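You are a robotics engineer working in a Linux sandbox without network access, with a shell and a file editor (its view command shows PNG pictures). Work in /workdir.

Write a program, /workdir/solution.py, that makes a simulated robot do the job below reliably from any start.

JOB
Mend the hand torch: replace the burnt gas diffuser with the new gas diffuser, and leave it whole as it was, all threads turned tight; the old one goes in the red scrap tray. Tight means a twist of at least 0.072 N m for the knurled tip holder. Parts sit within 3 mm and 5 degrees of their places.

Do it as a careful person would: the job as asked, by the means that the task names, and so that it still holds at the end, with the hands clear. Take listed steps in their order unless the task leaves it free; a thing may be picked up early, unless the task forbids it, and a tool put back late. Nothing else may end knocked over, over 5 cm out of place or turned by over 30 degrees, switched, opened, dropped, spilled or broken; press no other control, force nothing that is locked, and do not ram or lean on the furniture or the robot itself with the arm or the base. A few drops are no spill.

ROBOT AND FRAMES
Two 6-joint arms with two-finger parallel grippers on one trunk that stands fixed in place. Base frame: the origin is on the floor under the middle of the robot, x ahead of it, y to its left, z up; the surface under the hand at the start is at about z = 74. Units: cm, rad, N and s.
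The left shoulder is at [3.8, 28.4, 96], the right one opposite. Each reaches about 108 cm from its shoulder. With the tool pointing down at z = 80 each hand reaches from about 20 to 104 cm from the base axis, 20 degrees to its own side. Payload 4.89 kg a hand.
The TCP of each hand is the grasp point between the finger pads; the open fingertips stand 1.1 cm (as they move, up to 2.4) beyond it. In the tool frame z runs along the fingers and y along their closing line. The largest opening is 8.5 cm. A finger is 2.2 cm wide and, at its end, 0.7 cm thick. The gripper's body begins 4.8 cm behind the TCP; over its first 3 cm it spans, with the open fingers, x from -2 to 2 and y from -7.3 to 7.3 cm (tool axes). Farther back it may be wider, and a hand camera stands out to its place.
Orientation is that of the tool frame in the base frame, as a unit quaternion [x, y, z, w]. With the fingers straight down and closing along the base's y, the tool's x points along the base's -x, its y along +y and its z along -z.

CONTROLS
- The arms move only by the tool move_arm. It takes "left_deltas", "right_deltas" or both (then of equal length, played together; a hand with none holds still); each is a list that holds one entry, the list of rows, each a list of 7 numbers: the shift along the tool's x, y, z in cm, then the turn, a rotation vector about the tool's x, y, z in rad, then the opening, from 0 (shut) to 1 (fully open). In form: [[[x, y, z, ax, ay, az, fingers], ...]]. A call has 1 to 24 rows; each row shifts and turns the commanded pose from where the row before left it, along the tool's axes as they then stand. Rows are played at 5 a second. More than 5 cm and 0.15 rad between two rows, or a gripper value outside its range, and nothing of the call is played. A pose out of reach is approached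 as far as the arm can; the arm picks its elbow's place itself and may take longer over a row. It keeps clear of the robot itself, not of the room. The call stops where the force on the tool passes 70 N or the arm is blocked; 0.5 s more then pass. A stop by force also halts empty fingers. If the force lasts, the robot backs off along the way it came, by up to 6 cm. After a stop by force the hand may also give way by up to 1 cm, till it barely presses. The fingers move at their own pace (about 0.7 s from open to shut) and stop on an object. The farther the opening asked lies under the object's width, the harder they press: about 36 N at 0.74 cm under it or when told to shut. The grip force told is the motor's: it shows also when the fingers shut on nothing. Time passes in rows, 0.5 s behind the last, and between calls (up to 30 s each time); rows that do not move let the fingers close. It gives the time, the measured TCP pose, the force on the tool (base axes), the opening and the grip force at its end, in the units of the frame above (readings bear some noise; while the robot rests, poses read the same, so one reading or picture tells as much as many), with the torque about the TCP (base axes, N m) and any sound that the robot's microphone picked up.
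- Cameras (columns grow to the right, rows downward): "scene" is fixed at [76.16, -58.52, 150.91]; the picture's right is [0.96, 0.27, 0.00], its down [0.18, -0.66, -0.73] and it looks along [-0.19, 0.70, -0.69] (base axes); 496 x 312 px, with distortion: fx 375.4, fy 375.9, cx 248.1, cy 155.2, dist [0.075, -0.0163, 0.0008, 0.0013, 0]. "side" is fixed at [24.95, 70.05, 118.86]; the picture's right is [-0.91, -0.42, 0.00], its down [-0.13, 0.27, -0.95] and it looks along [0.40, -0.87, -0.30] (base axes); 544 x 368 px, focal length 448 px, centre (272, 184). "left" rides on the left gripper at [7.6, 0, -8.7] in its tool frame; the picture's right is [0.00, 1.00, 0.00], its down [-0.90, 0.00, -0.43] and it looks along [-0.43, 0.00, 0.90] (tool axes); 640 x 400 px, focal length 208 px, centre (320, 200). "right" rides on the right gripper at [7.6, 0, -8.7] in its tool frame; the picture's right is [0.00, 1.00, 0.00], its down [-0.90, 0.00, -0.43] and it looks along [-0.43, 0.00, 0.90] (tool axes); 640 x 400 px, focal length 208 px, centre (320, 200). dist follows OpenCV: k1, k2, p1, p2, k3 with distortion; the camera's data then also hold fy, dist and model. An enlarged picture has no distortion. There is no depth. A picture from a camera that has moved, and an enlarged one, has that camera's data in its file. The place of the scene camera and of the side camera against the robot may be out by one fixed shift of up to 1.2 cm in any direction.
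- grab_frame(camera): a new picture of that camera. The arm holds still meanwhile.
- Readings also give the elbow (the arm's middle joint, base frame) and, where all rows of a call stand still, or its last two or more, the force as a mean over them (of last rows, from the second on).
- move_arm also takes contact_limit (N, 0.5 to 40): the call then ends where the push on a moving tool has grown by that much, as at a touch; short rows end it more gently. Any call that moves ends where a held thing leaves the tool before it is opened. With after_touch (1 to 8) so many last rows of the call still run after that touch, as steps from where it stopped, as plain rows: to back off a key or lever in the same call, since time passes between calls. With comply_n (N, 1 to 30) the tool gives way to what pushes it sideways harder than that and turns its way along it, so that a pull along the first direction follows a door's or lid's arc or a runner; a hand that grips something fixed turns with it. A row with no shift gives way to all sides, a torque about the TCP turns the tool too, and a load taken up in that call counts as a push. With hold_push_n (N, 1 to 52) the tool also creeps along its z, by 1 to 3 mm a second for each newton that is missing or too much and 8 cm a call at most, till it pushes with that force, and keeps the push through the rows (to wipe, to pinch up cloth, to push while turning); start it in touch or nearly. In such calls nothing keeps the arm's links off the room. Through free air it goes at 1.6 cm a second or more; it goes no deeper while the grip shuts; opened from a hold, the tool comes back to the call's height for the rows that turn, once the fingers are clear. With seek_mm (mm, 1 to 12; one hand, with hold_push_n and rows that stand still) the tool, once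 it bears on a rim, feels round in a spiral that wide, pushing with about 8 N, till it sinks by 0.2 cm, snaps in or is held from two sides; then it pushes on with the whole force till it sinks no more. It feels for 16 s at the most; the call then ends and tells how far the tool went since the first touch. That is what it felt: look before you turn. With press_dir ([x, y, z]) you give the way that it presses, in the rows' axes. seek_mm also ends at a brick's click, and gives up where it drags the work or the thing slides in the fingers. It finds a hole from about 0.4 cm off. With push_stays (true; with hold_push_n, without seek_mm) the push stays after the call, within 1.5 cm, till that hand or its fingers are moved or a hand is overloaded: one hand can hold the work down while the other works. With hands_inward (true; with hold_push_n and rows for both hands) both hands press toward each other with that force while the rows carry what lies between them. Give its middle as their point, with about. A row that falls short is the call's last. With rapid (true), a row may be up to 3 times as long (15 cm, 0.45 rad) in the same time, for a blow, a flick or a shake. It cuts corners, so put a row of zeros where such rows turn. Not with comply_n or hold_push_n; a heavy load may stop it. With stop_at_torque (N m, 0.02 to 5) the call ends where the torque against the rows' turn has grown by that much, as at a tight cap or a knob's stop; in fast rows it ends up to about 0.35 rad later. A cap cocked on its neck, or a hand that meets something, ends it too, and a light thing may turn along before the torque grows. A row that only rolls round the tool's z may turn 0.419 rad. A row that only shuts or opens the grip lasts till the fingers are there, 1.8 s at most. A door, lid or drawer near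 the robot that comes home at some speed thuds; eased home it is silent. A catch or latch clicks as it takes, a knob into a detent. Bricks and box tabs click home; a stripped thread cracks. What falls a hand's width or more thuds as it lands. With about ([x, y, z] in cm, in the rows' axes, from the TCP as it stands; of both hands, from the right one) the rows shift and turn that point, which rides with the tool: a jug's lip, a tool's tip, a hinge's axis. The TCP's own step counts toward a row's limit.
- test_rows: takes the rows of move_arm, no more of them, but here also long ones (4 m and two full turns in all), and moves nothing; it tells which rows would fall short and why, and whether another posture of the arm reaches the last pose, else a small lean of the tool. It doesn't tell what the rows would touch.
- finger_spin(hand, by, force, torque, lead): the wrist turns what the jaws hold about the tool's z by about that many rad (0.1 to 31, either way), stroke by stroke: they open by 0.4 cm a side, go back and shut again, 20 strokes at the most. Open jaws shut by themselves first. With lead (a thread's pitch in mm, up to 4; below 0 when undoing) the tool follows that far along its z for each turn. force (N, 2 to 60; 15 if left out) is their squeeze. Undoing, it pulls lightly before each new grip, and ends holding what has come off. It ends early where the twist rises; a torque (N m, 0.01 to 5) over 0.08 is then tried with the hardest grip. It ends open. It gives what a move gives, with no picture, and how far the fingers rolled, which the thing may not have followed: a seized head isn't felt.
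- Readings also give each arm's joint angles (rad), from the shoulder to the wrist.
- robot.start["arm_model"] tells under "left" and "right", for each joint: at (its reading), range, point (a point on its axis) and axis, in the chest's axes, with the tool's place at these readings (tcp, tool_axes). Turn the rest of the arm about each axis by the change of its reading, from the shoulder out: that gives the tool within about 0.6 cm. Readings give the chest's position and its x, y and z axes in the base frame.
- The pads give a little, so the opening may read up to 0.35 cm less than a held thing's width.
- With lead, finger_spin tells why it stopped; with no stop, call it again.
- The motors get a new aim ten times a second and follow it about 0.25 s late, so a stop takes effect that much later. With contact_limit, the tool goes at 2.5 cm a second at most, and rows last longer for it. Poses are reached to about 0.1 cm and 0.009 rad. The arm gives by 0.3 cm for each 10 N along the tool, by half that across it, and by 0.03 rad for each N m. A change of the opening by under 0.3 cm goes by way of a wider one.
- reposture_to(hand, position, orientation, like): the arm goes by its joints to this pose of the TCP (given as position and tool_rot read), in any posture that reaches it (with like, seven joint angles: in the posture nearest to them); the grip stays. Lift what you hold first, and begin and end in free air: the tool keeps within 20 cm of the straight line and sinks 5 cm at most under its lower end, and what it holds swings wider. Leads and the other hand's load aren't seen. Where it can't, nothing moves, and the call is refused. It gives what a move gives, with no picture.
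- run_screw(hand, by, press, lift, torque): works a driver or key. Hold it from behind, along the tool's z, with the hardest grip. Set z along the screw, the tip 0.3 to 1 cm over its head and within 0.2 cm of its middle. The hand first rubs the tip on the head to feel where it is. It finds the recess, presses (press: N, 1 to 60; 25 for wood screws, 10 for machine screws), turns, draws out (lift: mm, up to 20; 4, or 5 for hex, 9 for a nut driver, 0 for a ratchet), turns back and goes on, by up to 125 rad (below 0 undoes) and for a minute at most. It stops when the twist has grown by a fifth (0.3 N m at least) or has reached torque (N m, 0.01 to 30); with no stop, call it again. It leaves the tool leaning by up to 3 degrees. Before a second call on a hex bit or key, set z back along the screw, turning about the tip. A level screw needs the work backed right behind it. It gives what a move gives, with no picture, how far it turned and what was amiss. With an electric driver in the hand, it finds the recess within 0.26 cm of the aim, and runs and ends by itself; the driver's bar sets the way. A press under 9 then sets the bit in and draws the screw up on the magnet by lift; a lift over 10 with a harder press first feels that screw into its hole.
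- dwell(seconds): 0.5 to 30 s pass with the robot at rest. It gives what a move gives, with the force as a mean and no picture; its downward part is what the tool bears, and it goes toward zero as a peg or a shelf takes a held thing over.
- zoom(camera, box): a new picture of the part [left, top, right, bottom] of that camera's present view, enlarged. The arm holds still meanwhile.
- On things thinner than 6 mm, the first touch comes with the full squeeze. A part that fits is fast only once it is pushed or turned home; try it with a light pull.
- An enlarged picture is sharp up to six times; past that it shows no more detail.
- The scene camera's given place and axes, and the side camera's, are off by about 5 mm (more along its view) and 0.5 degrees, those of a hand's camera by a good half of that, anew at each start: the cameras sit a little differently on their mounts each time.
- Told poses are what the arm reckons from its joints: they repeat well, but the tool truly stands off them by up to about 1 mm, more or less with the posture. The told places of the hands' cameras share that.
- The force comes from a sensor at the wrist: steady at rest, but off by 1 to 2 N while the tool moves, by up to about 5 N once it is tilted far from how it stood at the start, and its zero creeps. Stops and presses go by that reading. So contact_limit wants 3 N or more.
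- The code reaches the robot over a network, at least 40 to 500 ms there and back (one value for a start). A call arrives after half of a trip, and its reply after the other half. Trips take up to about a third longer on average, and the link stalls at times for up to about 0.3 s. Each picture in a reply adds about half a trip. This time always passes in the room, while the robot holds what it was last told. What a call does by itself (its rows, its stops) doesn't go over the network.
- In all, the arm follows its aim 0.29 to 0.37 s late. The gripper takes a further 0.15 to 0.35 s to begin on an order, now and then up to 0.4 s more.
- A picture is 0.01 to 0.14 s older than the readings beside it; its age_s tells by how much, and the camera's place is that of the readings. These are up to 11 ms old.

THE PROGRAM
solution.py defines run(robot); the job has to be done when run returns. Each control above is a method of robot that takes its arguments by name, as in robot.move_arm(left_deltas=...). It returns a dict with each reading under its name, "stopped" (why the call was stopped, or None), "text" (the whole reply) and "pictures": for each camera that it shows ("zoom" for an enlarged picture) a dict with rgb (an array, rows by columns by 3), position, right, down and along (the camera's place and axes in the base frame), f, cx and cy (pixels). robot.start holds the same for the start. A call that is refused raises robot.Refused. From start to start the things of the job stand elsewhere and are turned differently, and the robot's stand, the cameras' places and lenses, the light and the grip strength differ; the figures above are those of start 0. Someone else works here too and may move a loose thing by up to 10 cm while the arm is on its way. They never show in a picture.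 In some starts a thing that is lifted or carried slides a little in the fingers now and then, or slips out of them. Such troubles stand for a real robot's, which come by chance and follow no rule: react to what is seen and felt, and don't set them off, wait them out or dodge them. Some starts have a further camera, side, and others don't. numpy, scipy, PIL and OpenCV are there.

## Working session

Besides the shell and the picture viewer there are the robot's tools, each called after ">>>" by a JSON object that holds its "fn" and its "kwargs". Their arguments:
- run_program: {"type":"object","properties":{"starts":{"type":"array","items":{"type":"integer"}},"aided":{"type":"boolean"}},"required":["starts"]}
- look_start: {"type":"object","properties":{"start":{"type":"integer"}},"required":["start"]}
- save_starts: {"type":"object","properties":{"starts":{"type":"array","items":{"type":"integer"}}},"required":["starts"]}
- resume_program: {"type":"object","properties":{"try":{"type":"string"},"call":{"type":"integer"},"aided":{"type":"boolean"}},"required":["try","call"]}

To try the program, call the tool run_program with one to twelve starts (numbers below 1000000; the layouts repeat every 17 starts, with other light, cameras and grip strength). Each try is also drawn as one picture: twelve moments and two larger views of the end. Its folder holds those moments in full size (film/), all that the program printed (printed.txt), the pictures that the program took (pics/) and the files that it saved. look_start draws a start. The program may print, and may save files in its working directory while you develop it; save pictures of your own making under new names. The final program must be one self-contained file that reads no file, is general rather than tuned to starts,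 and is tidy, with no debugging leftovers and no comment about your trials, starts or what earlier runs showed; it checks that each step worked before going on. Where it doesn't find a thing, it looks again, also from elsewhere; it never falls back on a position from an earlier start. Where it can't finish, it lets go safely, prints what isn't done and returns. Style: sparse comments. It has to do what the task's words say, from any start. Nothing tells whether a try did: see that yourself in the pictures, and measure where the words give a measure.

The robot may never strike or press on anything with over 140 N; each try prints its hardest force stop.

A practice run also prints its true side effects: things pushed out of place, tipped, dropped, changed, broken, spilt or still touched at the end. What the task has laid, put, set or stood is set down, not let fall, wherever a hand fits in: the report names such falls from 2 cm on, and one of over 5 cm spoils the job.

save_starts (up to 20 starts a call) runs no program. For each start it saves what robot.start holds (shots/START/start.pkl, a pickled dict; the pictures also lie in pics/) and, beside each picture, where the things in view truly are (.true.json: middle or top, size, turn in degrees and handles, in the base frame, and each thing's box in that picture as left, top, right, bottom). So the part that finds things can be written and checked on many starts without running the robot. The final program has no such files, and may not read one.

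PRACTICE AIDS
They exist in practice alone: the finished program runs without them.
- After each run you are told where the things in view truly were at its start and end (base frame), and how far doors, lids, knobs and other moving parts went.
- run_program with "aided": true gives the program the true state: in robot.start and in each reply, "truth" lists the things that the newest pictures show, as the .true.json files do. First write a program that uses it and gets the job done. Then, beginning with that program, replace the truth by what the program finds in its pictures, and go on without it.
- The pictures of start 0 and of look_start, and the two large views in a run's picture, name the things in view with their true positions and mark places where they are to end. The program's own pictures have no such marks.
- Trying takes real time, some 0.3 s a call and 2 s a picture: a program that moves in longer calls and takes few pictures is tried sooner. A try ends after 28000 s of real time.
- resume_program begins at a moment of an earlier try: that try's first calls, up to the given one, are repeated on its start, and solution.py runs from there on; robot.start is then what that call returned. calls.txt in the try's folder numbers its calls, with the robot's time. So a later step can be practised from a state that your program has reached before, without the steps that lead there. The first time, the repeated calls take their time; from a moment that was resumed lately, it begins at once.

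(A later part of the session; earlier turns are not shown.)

View /tmp/m1.png

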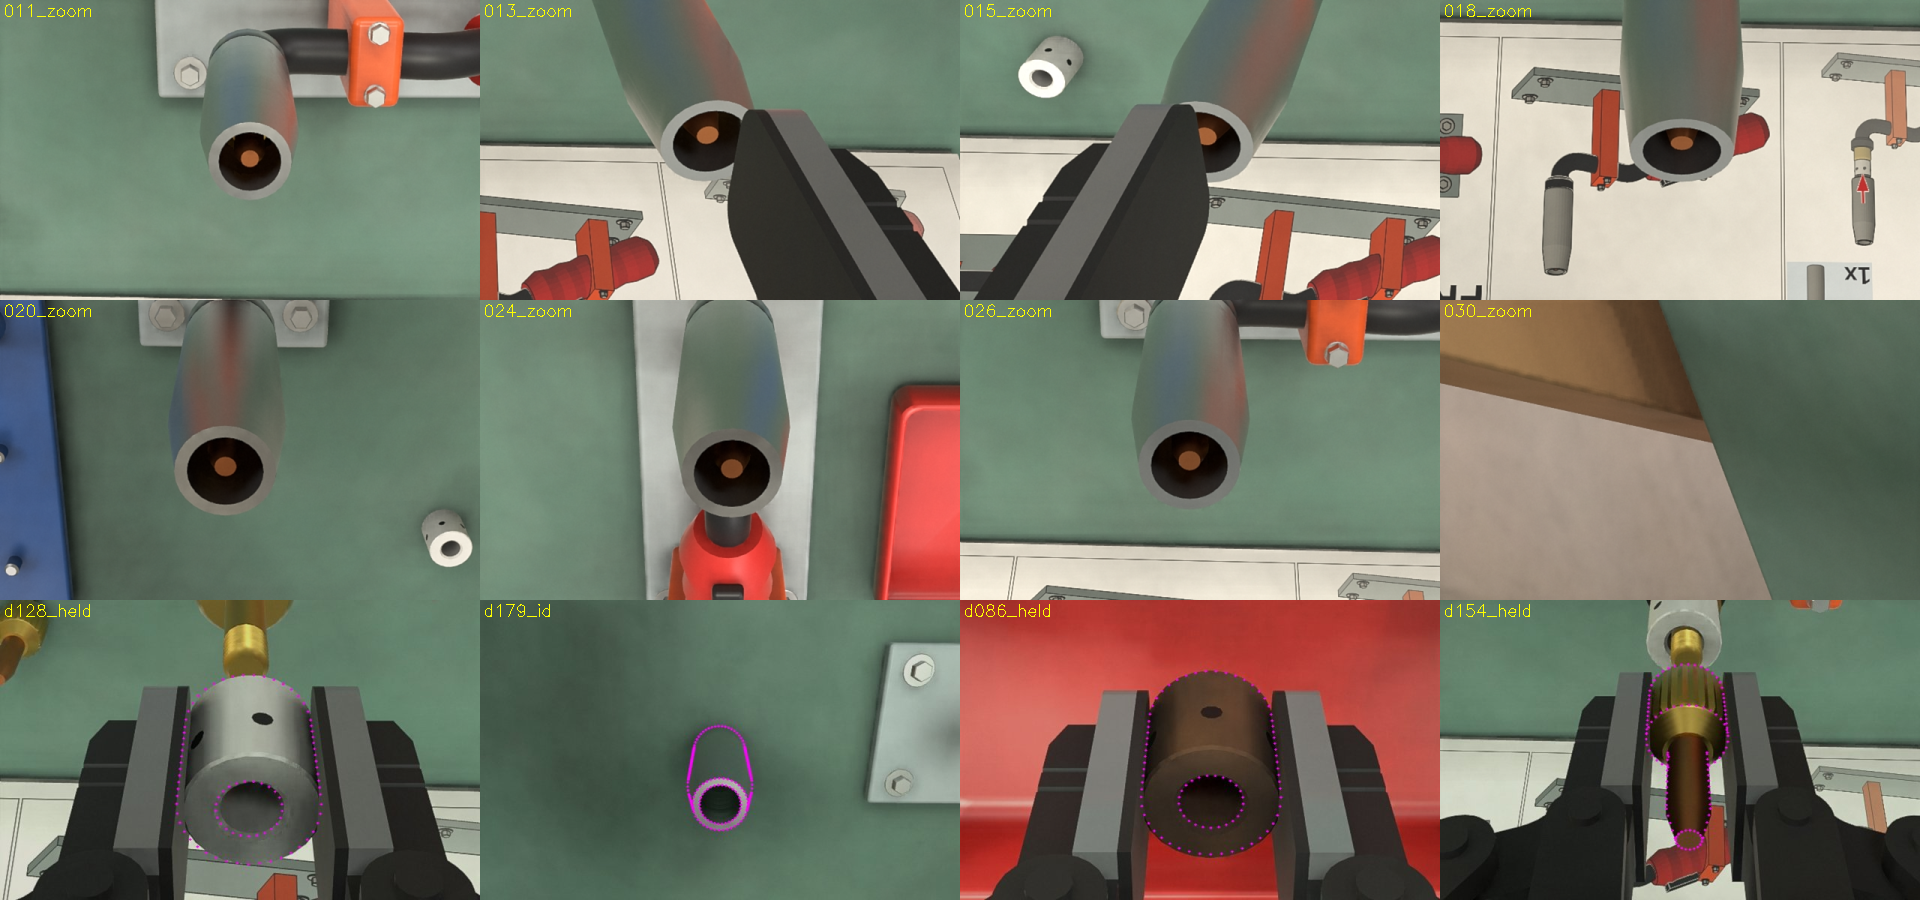

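View /tmp/m.png

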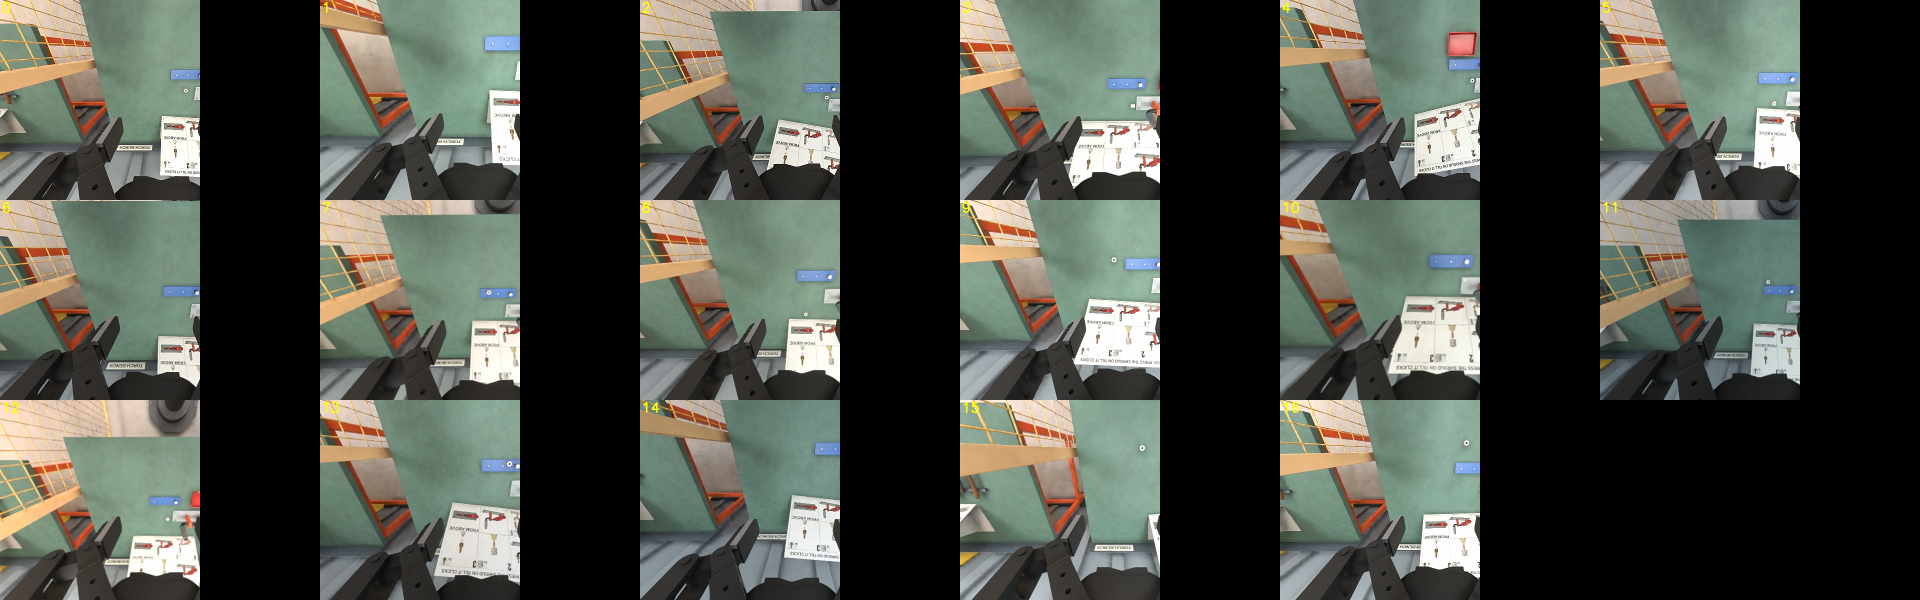

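```bash
cd /workdir/dev; ls; wc -l src/*.py; cat build.sh; cat src/a_parts.py src/b_view.py
```

```text
build.sh
c1.py
debug.py
ds.py
e1.py
e2.py
e3.py
e4.py
e5.py
e6.py
e7.py
e8.py
ex_base.py
lib.py
mont.py
p1_vision.py
p1b.py
p1c.py
p2_hand_model.py
src
t_cal.py
t_col.py
t_dims.py
t_geo.py
t_hand.py
t_holes.py
t_id.py
t_plan.py
t_rest.py
t_survey.py
t_truth.py
tri.py
vis.py
  126 src/a_parts.py
  140 src/b_view.py
   63 src/c_find.py
  160 src/d_spot.py
  189 src/e_world.py
  100 src/f_plan.py
  122 src/g_hand.py
  204 src/h_bench.py
  324 src/i_job.py
 1428 total
#!/bin/bash
# build.sh [extra files]: the program, with optional development files after it
cd /workdir/dev; cat src/*.py "$@" > ../solution.py; python3 -m py_compile ../solution.py && wc -l ../solution.py
"""Replace the gas diffuser of a hand torch. Lengths are in cm, places in the base frame."""
from dataclasses import dataclass
from itertools import product

import cv2
import numpy as np
from scipy.ndimage import grey_closing
from scipy.optimize import least_squares
from scipy.spatial.transform import Rotation

UP = np.array([0.0, 0.0, 1.0])
BENCH_Z = 74.0


class Mishap(Exception):
    """A step went wrong and may be tried again."""


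class GiveUp(Exception):
    """The job cannot be finished."""


def unit(v):
    return v / (np.linalg.norm(v, axis=-1, keepdims=True) + 1e-12)


def distance(a, b):
    return np.linalg.norm(np.subtract(a, b), axis=-1)


def turn(rotvec):
    return Rotation.from_rotvec(rotvec).as_matrix()


def heading(angle):
    return np.array([np.cos(angle), np.sin(angle), 0.0])


def frame_along(axis):
    x = unit(np.cross(np.eye(3)[np.argmin(np.abs(axis))], axis))
    return np.column_stack([x, np.cross(axis, x), axis])


def circle(radius, z=0.0, count=24):
    a = np.linspace(0, 2 * np.pi, count, endpoint=False)
    return np.column_stack([radius * np.cos(a), radius * np.sin(a), z + 0 * a])


# ---------------------------------------------------------------- the parts

@dataclass
class Pose:
    """The middle of a part's foot and the direction from there to its top."""
    foot: np.ndarray
    axis: np.ndarray

    def at(self, h):
        return self.foot + np.multiply.outer(h, self.axis)

    @property
    def upright(self):
        return self.axis[2] > 0.97


@dataclass(eq=False)
class Part:
    """A turned part of the torch head."""
    name: str
    colour: str
    profile: list   # (height, radius) from the bore at the foot round to the top
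    creases: tuple  # the corners of the profile that show as lines
    grip: tuple     # the heights between which the fingers take it
    width: float    # the opening that is read when it is held
    seat: float     # the height of its foot over the bench when it is fitted

    def __post_init__(self):
        self.length = self.profile[-1][0]
        self.radius = max(r for _, r in self.profile)

    def radius_at(self, h):
        return np.interp(h, *zip(*self.profile[1:-1]))

    def middle(self, pose):
        return pose.at(self.length / 2)

    def outline(self, eye):
        """Edge points and their tangents as seen from eye, in the part's own frame."""
        points, tangents = [], []
        steps = np.diff(self.profile, axis=0)
        for index, (h, r) in enumerate(self.profile):
            rim = circle(r, h, int(14 + 26 * r))
            out = unit(rim * [1, 1, 0])
            facing = np.array([((dh * out - dr * UP) * (eye - rim)).sum(axis=1) > 0
                               for dh, dr in steps[max(index - 1, 0):index + 1]])
            shown = facing.any(axis=0) & ((index in self.creases) | ~facing.all(axis=0))
            points.append(rim[shown])
            tangents.append(np.cross(UP, out[shown]))
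        reach, bearing = np.hypot(eye[0], eye[1]) + 1e-9, np.arctan2(eye[1], eye[0])
        for (h0, r0), (dh, dr) in zip(self.profile, steps):
            count, slope = int(dh / 0.15), dr / max(dh, 1e-6)
            graze = (r0 + slope * (eye[2] - h0)) / reach
            if count and abs(graze) < 1:
                h = (np.arange(count) + 0.5) / count * dh
                for side in (-1, 1):
                    out = heading(bearing + side * np.arccos(graze))
                    points.append(np.outer(r0 + slope * h, out) + np.outer(h0 + h, UP))
                    tangents.append(np.tile(unit(slope * out + UP), (count, 1)))
        points, tangents = np.vstack(points), np.vstack(tangents)
        rays = points + np.geomspace(0.08, 8, 16)[:, None, None] * unit(eye - points)
        h, r = rays[..., 2], np.hypot(rays[..., 0], rays[..., 1])
        hidden = ((h > 0.01) & (h < self.length - 0.01) & (r < self.radius_at(h) - 0.02)).any(axis=0)
        return points[~hidden], tangents[~hidden]


SHROUD = Part("gas shroud", "steel", [(0, 1.14), (0, 1.36), (5.8, 1.36), (8, 1.05), (8, 0.785)],
              creases=(0, 1, 3, 4), grip=(2.9, 5.8), width=2.76, seat=11.2)
HOLDER = Part("tip holder", "brass",
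              [(0, 0.43), (0, 0.84), (1.53, 0.84), (1.96, 0.48), (1.96, 0.39), (3.47, 0.39), (4.18, 0.22), (4.18, 0)],
              creases=(0, 1, 2, 6), grip=(0.25, 1.53), width=1.62, seat=14.8)
DIFFUSER = dict(profile=[(0, 0.45), (0, 0.92), (0.06, 0.98), (1.94, 0.98), (2, 0.92), (2, 0.45)],
                creases=(0, 5), grip=(0.35, 2.0), width=1.95, seat=12.8)
NEW = Part("new gas diffuser", "white", **DIFFUSER)
BURNT = Part("burnt gas diffuser", "brown", **DIFFUSER)
STUD_TOP = 15.7
MOUTH_HEIGHT = SHROUD.seat + SHROUD.length
MOUTH_RADIUS = SHROUD.profile[-1][1]


# ---------------------------------------------------------------- pictures

class View:
    """A picture with its camera; mount is a hand camera's offset from its told place."""

    def __init__(self, picture, mount=np.zeros(6), gain=None):
        self.f = picture["f"]
        self.centre = np.array([picture["cx"], picture["cy"]]) - 0.5
        axes = np.column_stack([picture[k] for k in ("right", "down", "along")])
        self.told = np.array(picture["position"], float), Rotation.from_matrix(axes).as_matrix()
        self.set_mount(mount)
        raw = np.asarray(picture["rgb"], np.float32)
        self.gain = self.white_balance(raw) if gain is None else gain
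        self.rgb = np.minimum(raw * self.gain, 255 * self.gain.min()).astype(np.float32)
        self.tone = np.sqrt(self.rgb + 10)
        self.masks = {}

    def set_mount(self, mount):
        position, axes = self.told
        self.eye, self.axes = position + axes @ mount[:3], axes @ turn(mount[3:])

    def white_balance(self, raw):
        """The gain that gives the bench its usual green."""
        spots = np.stack(np.meshgrid(np.arange(40, 80), np.arange(-30, 25), [BENCH_Z]), axis=-1)
        r, g, b = colours = self.sample(raw, spots).reshape(-1, 3).T
        green = (g > 1.05 * r) & (g > 0.95 * b) & (g > 30)
        return [110, 140, 120] / np.median(colours[:, green], axis=1) if green.any() else np.ones(3)

    def mask(self, colour):
        if not self.masks:
            smooth = cv2.GaussianBlur(self.rgb, (0, 0), 0.6)
            hue, sat, val = cv2.split(cv2.cvtColor(smooth / 255, cv2.COLOR_RGB2HSV))
            green = (2 * smooth[..., 1] > 1.12 * (smooth[..., 0] + smooth[..., 2])) & (hue > 90) & (hue < 180)
            self.masks = {name: mask.astype(np.float32) for name, mask in dict(
                bench=green & (val > 0.2),
                white=~green & (sat < 0.25) & (val > 0.6),
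                steel=~green & (sat < 0.25) & (val > 0.35),
                red=((hue < 10) | (hue > 340)) & (sat > 0.25) & (val > 0.3),
                orange=(hue > 10) & (hue < 28) & (sat > 0.35) & (val > 0.55),
                brass=(hue > 15) & (hue < 70) & (sat > 0.3) & (val > 0.2),
                brown=(hue > 10) & (hue < 50) & (sat > 0.25) & (val > 0.12) & (val < 0.7),
                blue=(hue > 195) & (hue < 240) & (sat > 0.3) & (val > 0.3)).items()}
        return self.masks[colour]

    def project(self, points):
        local = (points - self.eye) @ self.axes
        return self.centre + self.f * local[..., :2] / np.maximum(local[..., 2:], 1e-3)

    def on_level(self, pixels, z):
        flat = (np.asarray(pixels, float) - self.centre) / self.f
        rays = np.concatenate([flat, np.ones_like(flat[..., :1])], axis=-1) @ self.axes.T
        return self.eye + rays * (z - self.eye[2]) / np.minimum(rays[..., 2:], -1e-3)

    def sample(self, image, points):
        """The values of an image at points of the room; 0 outside the picture."""
        pixels = self.project(points).astype(np.float32)
        values = cv2.remap(image, pixels.reshape(len(pixels), -1, 2), None, cv2.INTER_LINEAR)
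        return values.reshape(pixels.shape[:-1] + image.shape[2:])

    def px_per_cm(self, point):
        return self.f / max((point - self.eye) @ self.axes[:, 2], 1.0)

    def shows(self, pixels, margin=2):
        size = np.array(self.rgb.shape[1::-1])
        return ((pixels > margin) & (pixels < size - 1 - margin)).all(axis=-1)

    def outline(self, part, pose):
        """The part's edge points, their pixels and the normals there."""
        frame = frame_along(pose.axis)
        local, tangents = part.outline((self.eye - pose.foot) @ frame)
        points = pose.foot + local @ frame.T
        pixels = self.project(points)
        along = unit(self.project(points + 0.01 * tangents @ frame.T) - pixels)
        return points, pixels, along[:, ::-1] * [1, -1]

    def edge_offsets(self, pixels, normals, reach):
        """The distance along each normal to the best edge nearby, and that edge's contrast."""
        span = int(np.ceil(reach)) + 3
        steps = np.arange(-span, span + 1.0)
        across = normals[:, ::-1] * [1, -1]
        grid = (pixels[:, None, None] + steps[:, None, None] * normals[:, None, None]
                + np.arange(-2.0, 3)[:, None] * across[:, None, None]).astype(np.float32)
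        lines = cv2.remap(self.tone, grid.reshape(len(pixels), -1, 2), None, cv2.INTER_LINEAR,
                          borderMode=cv2.BORDER_REPLICATE).reshape(*grid.shape[:3], 3).mean(axis=2)
        slope = np.linalg.norm(2 * (lines[:, 3:-1] - lines[:, 1:-3]) + lines[:, 4:] - lines[:, :-4], axis=-1) / 6
        steps, mid = steps[3:-3], slope[:, 1:-1]
        peaks = (mid >= slope[:, :-2]) & (mid >= slope[:, 2:])
        best = np.argmax(peaks * mid / (mid + 1.0) * np.exp(-(steps / reach) ** 2), axis=1)
        rows = np.arange(len(pixels))
        before, peak, after = (slope[rows, best + k] for k in range(3))
        fine = 0.5 * (before - after) / np.minimum(before - 2 * peak + after, -1e-6)
        return steps[best] + np.clip(fine, -0.5, 0.5), peak * peaks[rows, best]


def find_edges(view, part, pose, reach_cm):
    """The part's edge points with the pixels found for them, normals, weights and pixels per cm."""
    points, pixels, normals = view.outline(part, pose)
    scale = view.px_per_cm(part.middle(pose))
    offsets, contrast = view.edge_offsets(pixels, normals, max(reach_cm * scale, 2.0))
    weights = view.shows(pixels) * contrast ** 2 / (contrast ** 2 + 0.25 ** 2)
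    return points, pixels + offsets[:, None] * normals, normals, weights, scale


def edge_hits(view, part, pose):
    """The part's edge points, and how well each lies on an edge of the picture."""
    points, pixels, normals, weights, scale = find_edges(view, part, pose, 0.08)
    miss = ((view.project(points) - pixels) * normals).sum(axis=1) / max(0.05 * scale, 1.2)
    return points, weights * np.exp(-miss ** 2)


def edge_support(view, part, pose):
    return edge_hits(view, part, pose)[1].mean()


def fit_edges(views, part, start, shifts, swings, reaches=(0.3, 0.2, 0.12, 0.08, 0.06)):
    """Fit a pose to the edges. It may move by multiples of the vectors in shifts and swings."""
    shifts, swings = np.reshape(shifts, (-1, 3)), np.reshape(swings, (-1, 3))

    def model(x):
        axis = turn(x[len(shifts):] @ swings) @ start.axis
        return Pose(part.middle(start) + x[:len(shifts)] @ shifts - part.length / 2 * axis, axis)

    def residuals(x):
        moved = model(x)
        swing = turn(np.cross(pose.axis, moved.axis))
        misses = []
        for view, (points, pixels, normals, weights, scale) in zip(views, found):
            shown = view.project(moved.foot + (points - pose.foot) @ swing.T)
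            miss = ((shown - pixels) * normals).sum(axis=1) / scale / (reach / 3)
            misses.append(np.sqrt(weights * np.log1p(miss ** 2)) * np.sign(miss))
        return np.concatenate(misses + [x])

    best = np.zeros(len(shifts) + len(swings))
    for reach in reaches:
        pose = model(best)
        found = [find_edges(view, part, pose, reach) for view in views]
        best = least_squares(residuals, best, max_nfev=8).x
    return model(best)
```

```bash
cd /workdir/dev; cat src/c_find.py src/d_spot.py
```

```text
# ---------------------------------------------------------------- finding the furniture

def oblong(u0, u1, w0, w1, h, count=6):
    """Points along the sides of an oblong at the height h; the side at u1 comes last."""
    corners = np.array([[u1, w1, h], [u0, w1, h], [u0, w0, h], [u1, w0, h], [u1, w1, h]])
    return np.vstack([np.linspace(a, b, count, endpoint=False) for a, b in zip(corners, corners[1:])])


def on_leaflet(points):
    """Fold flat points up onto the leaflet's sloping face."""
    return np.outer(points[:, 0], LEAFLET_FACE) + points * [0, 1, 0]


LEAFLET_FACE = unit(np.array([13.2, 0, 26.5]))

# Each pattern lists (colour, weight, points); the points' first axis is the thing's heading.
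CRADLE = [("white", 1, oblong(-3.5, 18.5, -3.5, 3.5, 0.6, 8)), ("bench", 1, oblong(-4.6, 19.6, -4.6, 4.6, 0.3, 8)),
          ("orange", 1, oblong(4.4, 5.6, -1.5, 1.5, 9.5, 2)), ("orange", 1, oblong(14.4, 15.6, -2.5, 2.5, 7.4, 2)),
          ("red", 1, oblong(10, 13, -1.3, 1.3, 6.5, 2))]
TRAY = [("red", 1, oblong(-4, 4, -2.5, 2.5, 0.5, 3)), ("red", 1, oblong(-5.7, 5.7, -4.2, 4.2, 2.5)),
        ("red", -1, oblong(-6.6, 6.6, -5.1, 5.1, 2.5)), ("bench", 0.5, oblong(-7.5, 7.5, -6, 6, 0, 3))]
PEG_PLATE = [("blue", 1, oblong(-8.6, 8.6, -2.1, 2.1, 0.8)), ("blue", 0.5, oblong(-7.5, 4, -1, 1, 0.8, 4)),
             ("blue", -1, oblong(-9.5, 9.5, -3, 3, 0.8)), ("blue", -0.2, circle(0.7, 2.8, 8) + [6, 0, 0])]
LEAFLET = [("white", 2, on_leaflet(oblong(0.6, 14, -20.4, 20.4, 0, 12))),
           ("white", -1, on_leaflet(oblong(-0.8, 14, -21.8, 21.8, 0, 12)[:36])),
           ("bench", 0.5, np.linspace([-1.2, -20, 0], [-1.2, 20, 0], 12))]


@dataclass
class Place:
    """Where a thing stands on the bench."""
    origin: np.ndarray
    yaw: float

    def to_base(self, points):
        return self.origin + np.asarray(points, float) @ turn(self.yaw * UP).T


def pattern_scores(views, pattern, places, level, blur_cm):
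    """How well each (x, y, yaw) of places fits the pictures, up to 1."""
    scores = np.zeros(len(places))
    for view, (colour, weight, points) in product(views, pattern):
        mask = cv2.GaussianBlur(view.mask(colour), (0, 0), blur_cm * view.f / (view.eye[2] - level))
        u, w, h = points.T
        for k in range(0, len(places), 10000):
            x, y, yaw = places[k:k + 10000].T[:, :, None]
            cos, sin = np.cos(yaw), np.sin(yaw)
            spots = np.stack([x + u * cos - w * sin, y + u * sin + w * cos, level + h + 0 * x], axis=-1)
            scores[k:k + 10000] += weight * view.sample(mask, spots).mean(axis=1)
    return scores / len(views) / sum(max(weight, 0) for _, weight, _ in pattern)


def find_place(views, pattern, level):
    """The place on the bench that fits a pattern best, and its score."""
    places = np.array(list(product(np.arange(26, 104, 2.0), np.arange(-50, 50, 2.0), np.radians(range(0, 360, 10)))))
    steps = np.array(list(product((-1, 0, 1), repeat=3))) * [1, 1, 0.08]
    for step, keep in ((1.0, 150), (0.6, 80), (0.4, 40), (0.25, 20), (0.15, 5), (0.1, 1)):
        scores = pattern_scores(views, pattern, places, level, step)
        best = places[np.argsort(-scores)[:keep]]
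        places = np.unique((best[:, None] + step * steps).reshape(-1, 3).round(4), axis=0)
    return Place(np.array([*best[0, :2], level]), best[0, 2]), float(scores.max())


# ---------------------------------------------------------------- finding the parts

def mouth_rim(view, guess):
    """Pixels on the rim of the shroud's dark mouth, or None."""
    grey = cv2.GaussianBlur(view.rgb.mean(axis=2), (0, 0), 1.2)
    scale = view.px_per_cm(guess)
    best_error, rim = 0.04, None
    for level in np.geomspace(25, 130, 14):
        for contour in cv2.findContours((grey < level).astype(np.uint8), cv2.RETR_LIST, cv2.CHAIN_APPROX_NONE)[0]:
            pixels = contour[:, 0].astype(float)
            if not 3 * scale < len(pixels) < 12 * scale:
                continue
            flat = view.on_level(pixels, guess[2])[:, :2]
            centre = cv2.fitEllipse(flat.astype(np.float32))[0]
            radii = distance(flat, centre)
            error = radii.std() + 0.1 * abs(radii.mean() - MOUTH_RADIUS)
            dark_inside = cv2.contourArea(contour, oriented=True) < 0
            if error < best_error and dark_inside and distance(centre, guess[:2]) < 3:
                best_error, rim = error, pixels
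    if rim is None:
        return None
    normals = unit(np.roll(rim, 5, axis=0) - np.roll(rim, -5, axis=0))[:, ::-1] * [1, -1]
    pick = np.linspace(0, len(rim) - 1, 40).astype(int)
    return rim[pick] + view.edge_offsets(rim[pick], normals[pick], 3.0)[0][:, None] * normals[pick]


def solve_mount(sights, guess):
    """The mouth's place and the camera's mount from (view, rim) pairs, and the misfit that is left."""
    def misses(x):
        found = []
        for view, rim in sights:
            view.set_mount(x[4:])
            found.append(distance(view.on_level(rim, x[2])[:, :2], x[:2]) - x[3])
        return np.concatenate(found)

    spread = np.array([0.3, 0.3, 0.3, 0.005, 0.005, 0.005])
    start = np.concatenate([guess, [MOUTH_RADIUS], np.zeros(6)])
    x = least_squares(lambda x: np.concatenate([misses(x) / 0.06, x[4:] / spread]), start,
                      loss="soft_l1", x_scale=np.concatenate([np.full(4, 0.3), spread])).x
    return x[:3], x[4:], float(np.sqrt(np.mean(misses(x) ** 2)))


def colour_spots(view, part, z):
    """The points of a level where a patch of the part's colour and size stands out, and how clearly."""
    grid = np.stack(np.meshgrid(np.arange(22, 106, 0.25), np.arange(-56, 50, 0.25), [z]), axis=-1)[:, :, 0]
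    flat = view.sample(view.mask(part.colour), grid)
    score = cv2.GaussianBlur(flat, (0, 0), 2.5) - cv2.GaussianBlur(flat, (0, 0), 5 * part.length)
    near_bench = cv2.blur(view.sample(view.mask("bench"), grid), (48, 48)) > 0.1
    peaks = (score > 0.12) & near_bench & (score == cv2.dilate(score, np.ones((15, 15), np.uint8)))
    return grid[peaks], score[peaks]


def resting_poses(part, spot):
    """The ways in which a part may stand or lie on a spot."""
    poses = [Pose(spot, UP)]
    if part is SHROUD:
        poses.append(Pose(spot + part.length * UP, -UP))
    count, dips = {SHROUD: (60, [0]), HOLDER: (36, [0, -0.2])}.get(part, (24, [0]))
    for angle, dip in product(np.arange(count) * 2 * np.pi / count, dips):
        axis = unit(heading(angle) + dip * UP)
        poses.append(Pose(spot + (part.radius - 1.5 * dip) * UP - part.length / 2 * axis * [1, 1, 0], axis))
    return poses


def match_outline(view, part, poses, reach_cm, keep):
    """Slide each trial pose over the picture; the best ones, moved on their level."""
    scale = view.px_per_cm(part.middle(poses[0]))
    shrink = min(1.0, 12 / scale)
    small = cv2.resize(view.tone, None, fx=shrink, fy=shrink, interpolation=cv2.INTER_AREA)
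    gy, gx = np.gradient(cv2.GaussianBlur(small, (0, 0), 1.0), axis=(0, 1))
    xx, yy, xy = (cv2.GaussianBlur(g.sum(axis=2), (0, 0), 0.8) for g in (gx * gx, gy * gy, gx * gy))
    slide = int(reach_cm * scale * shrink) + 1
    grain = np.pad((xx - yy + 2j * xy) / (xx + yy + 0.06), 2 * slide)
    windows = np.lib.stride_tricks.sliding_window_view(grain, (2 * slide + 1, 2 * slide + 1))
    found = []
    for pose in poses:
        _, pixels, normals = view.outline(part, pose)
        cells = np.round((pixels + 0.5) * shrink - 0.5).astype(int) + slide
        inside = ((cells >= 0) & (cells < windows.shape[1::-1])).all(axis=1)
        phase = (normals[inside, 0] - 1j * normals[inside, 1]) ** 2
        score = np.tensordot(phase, windows[cells[inside, 1], cells[inside, 0]], 1).real / len(cells)
        row, column = np.unravel_index(np.argmax(score), score.shape)
        middle = part.middle(pose)
        moved = view.on_level(view.project(middle) + (np.array([column, row]) - slide) / shrink, middle[2])
        found.append((score[row, column], Pose(pose.foot + moved - middle, pose.axis)))
    return [pose for _, pose in sorted(found, key=lambda item: -item[0])[:keep]]


def refine(views, part, pose):
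    lean = 0.01 if abs(pose.axis[2]) > 0.995 else 0.12
    shifts = np.diag([0.5, 0.5, 0.5 if len(views) > 1 else 0.05])
    return fit_edges(views, part, pose, shifts, lean * frame_along(pose.axis).T[:2])


def ring_on(view, pose, h, radius):
    """Points round a part's axis, and which of them face the camera."""
    out = circle(1, count=60) @ frame_along(pose.axis).T
    points = pose.at(h) + radius * out
    return points, (out * unit(view.eye - points)).sum(axis=1) > 0.15


def likeness(view, part, pose):
    """How much the picture looks like the part in this pose; 0 if the colours are wrong."""
    body = np.vstack([ring_on(view, pose, h, 0.7 * part.radius_at(h))[0] for h in np.linspace(0.2, part.length, 8)])
    if view.sample(view.mask(part.colour), body[None]).mean() < 0.3:
        return 0.0
    if part is NEW and abs(pose.axis[2]) > 0.9:
        end = part.length * (pose.axis[2] > 0)
        bore, face = (view.sample(view.rgb, ring_on(view, pose, end, r)[0][None]).mean() for r in (0.3, 0.7))
        if bore > 0.8 * face:
            return 0.0
    points, hits = edge_hits(view, part, pose)
    heights = (points - pose.foot) @ pose.axis / part.length
    left = (points - pose.foot) @ np.cross(pose.axis, view.eye - pose.foot) > 0
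    sides = (heights < 0.15, heights > 0.85, left, ~left)
    return (2 * hits.mean() + min(hits[side].mean() for side in sides if side.sum() > 4)) / 3


def identify(view, part, spot, reach_cm=2.0):
    """(likeness, pose) for the ways in which a part may rest near a spot, best first."""
    poses = [refine([view], part, pose) for pose in match_outline(view, part, resting_poses(part, spot), reach_cm, 5)]
    return sorted(((likeness(view, part, pose), pose) for pose in poses), key=lambda item: -item[0])


def triangulate(views, part, poses):
    """(likeness, pose) that fits two views best, from the poses that were found in the first."""
    fits = []
    for pose in poses + [Pose(poses[0].at(part.length), -poses[0].axis)] * (part is SHROUD):
        ray = views[0].eye - part.middle(pose)
        slid = [Pose(pose.foot + ray * rise / ray[2], pose.axis) for rise in np.arange(-0.9, 2.0, 0.15)]
        fit = refine(views, part, max(slid, key=lambda trial: edge_support(views[1], part, trial)))
        fits.append((np.mean([likeness(view, part, fit) for view in views]), fit))
    return max(fits, key=lambda item: item[0])


def right_way_up(views, part, pose):
    """A diffuser's gas holes lie nearer to its top than to its foot."""
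    darkness = np.zeros(2)
    for view, (index, h) in product(views, enumerate((0.8, 1.2))):
        points, facing = ring_on(view, pose, h, part.radius)
        if facing.sum() > 8:
            grey = view.sample(view.rgb, points[facing][None])[0].mean(axis=1)
            darkness[index] += np.mean(1 - grey / np.maximum(grey_closing(grey, 7), 1))
    return Pose(pose.at(part.length), -pose.axis) if darkness[0] > 1.5 * darkness[1] + 0.01 else pose


def fit_held(view, part, pose, tool_axes):
    """The pose of a part between the fingers, which may have slid or swung on the pads."""
    x, y, z = tool_axes.T
    middle = part.middle(pose)
    trials = []
    for swing, across, along in product(np.arange(-4, 5) * 0.1, np.arange(-3, 4) * 0.15, np.arange(-3, 7) * 0.15):
        axis = turn(swing * y) @ pose.axis
        trials.append(Pose(middle + across * x + along * z - part.length / 2 * axis, axis))
    trials.sort(key=lambda trial: -edge_support(view, part, trial))
    fits = [fit_edges([view], part, trial, [0.3 * x, 0.03 * y, 0.3 * z], [0.1 * y, 0.005 * x], (0.12, 0.08, 0.06))
            for trial in [pose] + trials[:4]]
    return max(fits, key=lambda fit: edge_support(view, part, fit))
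```

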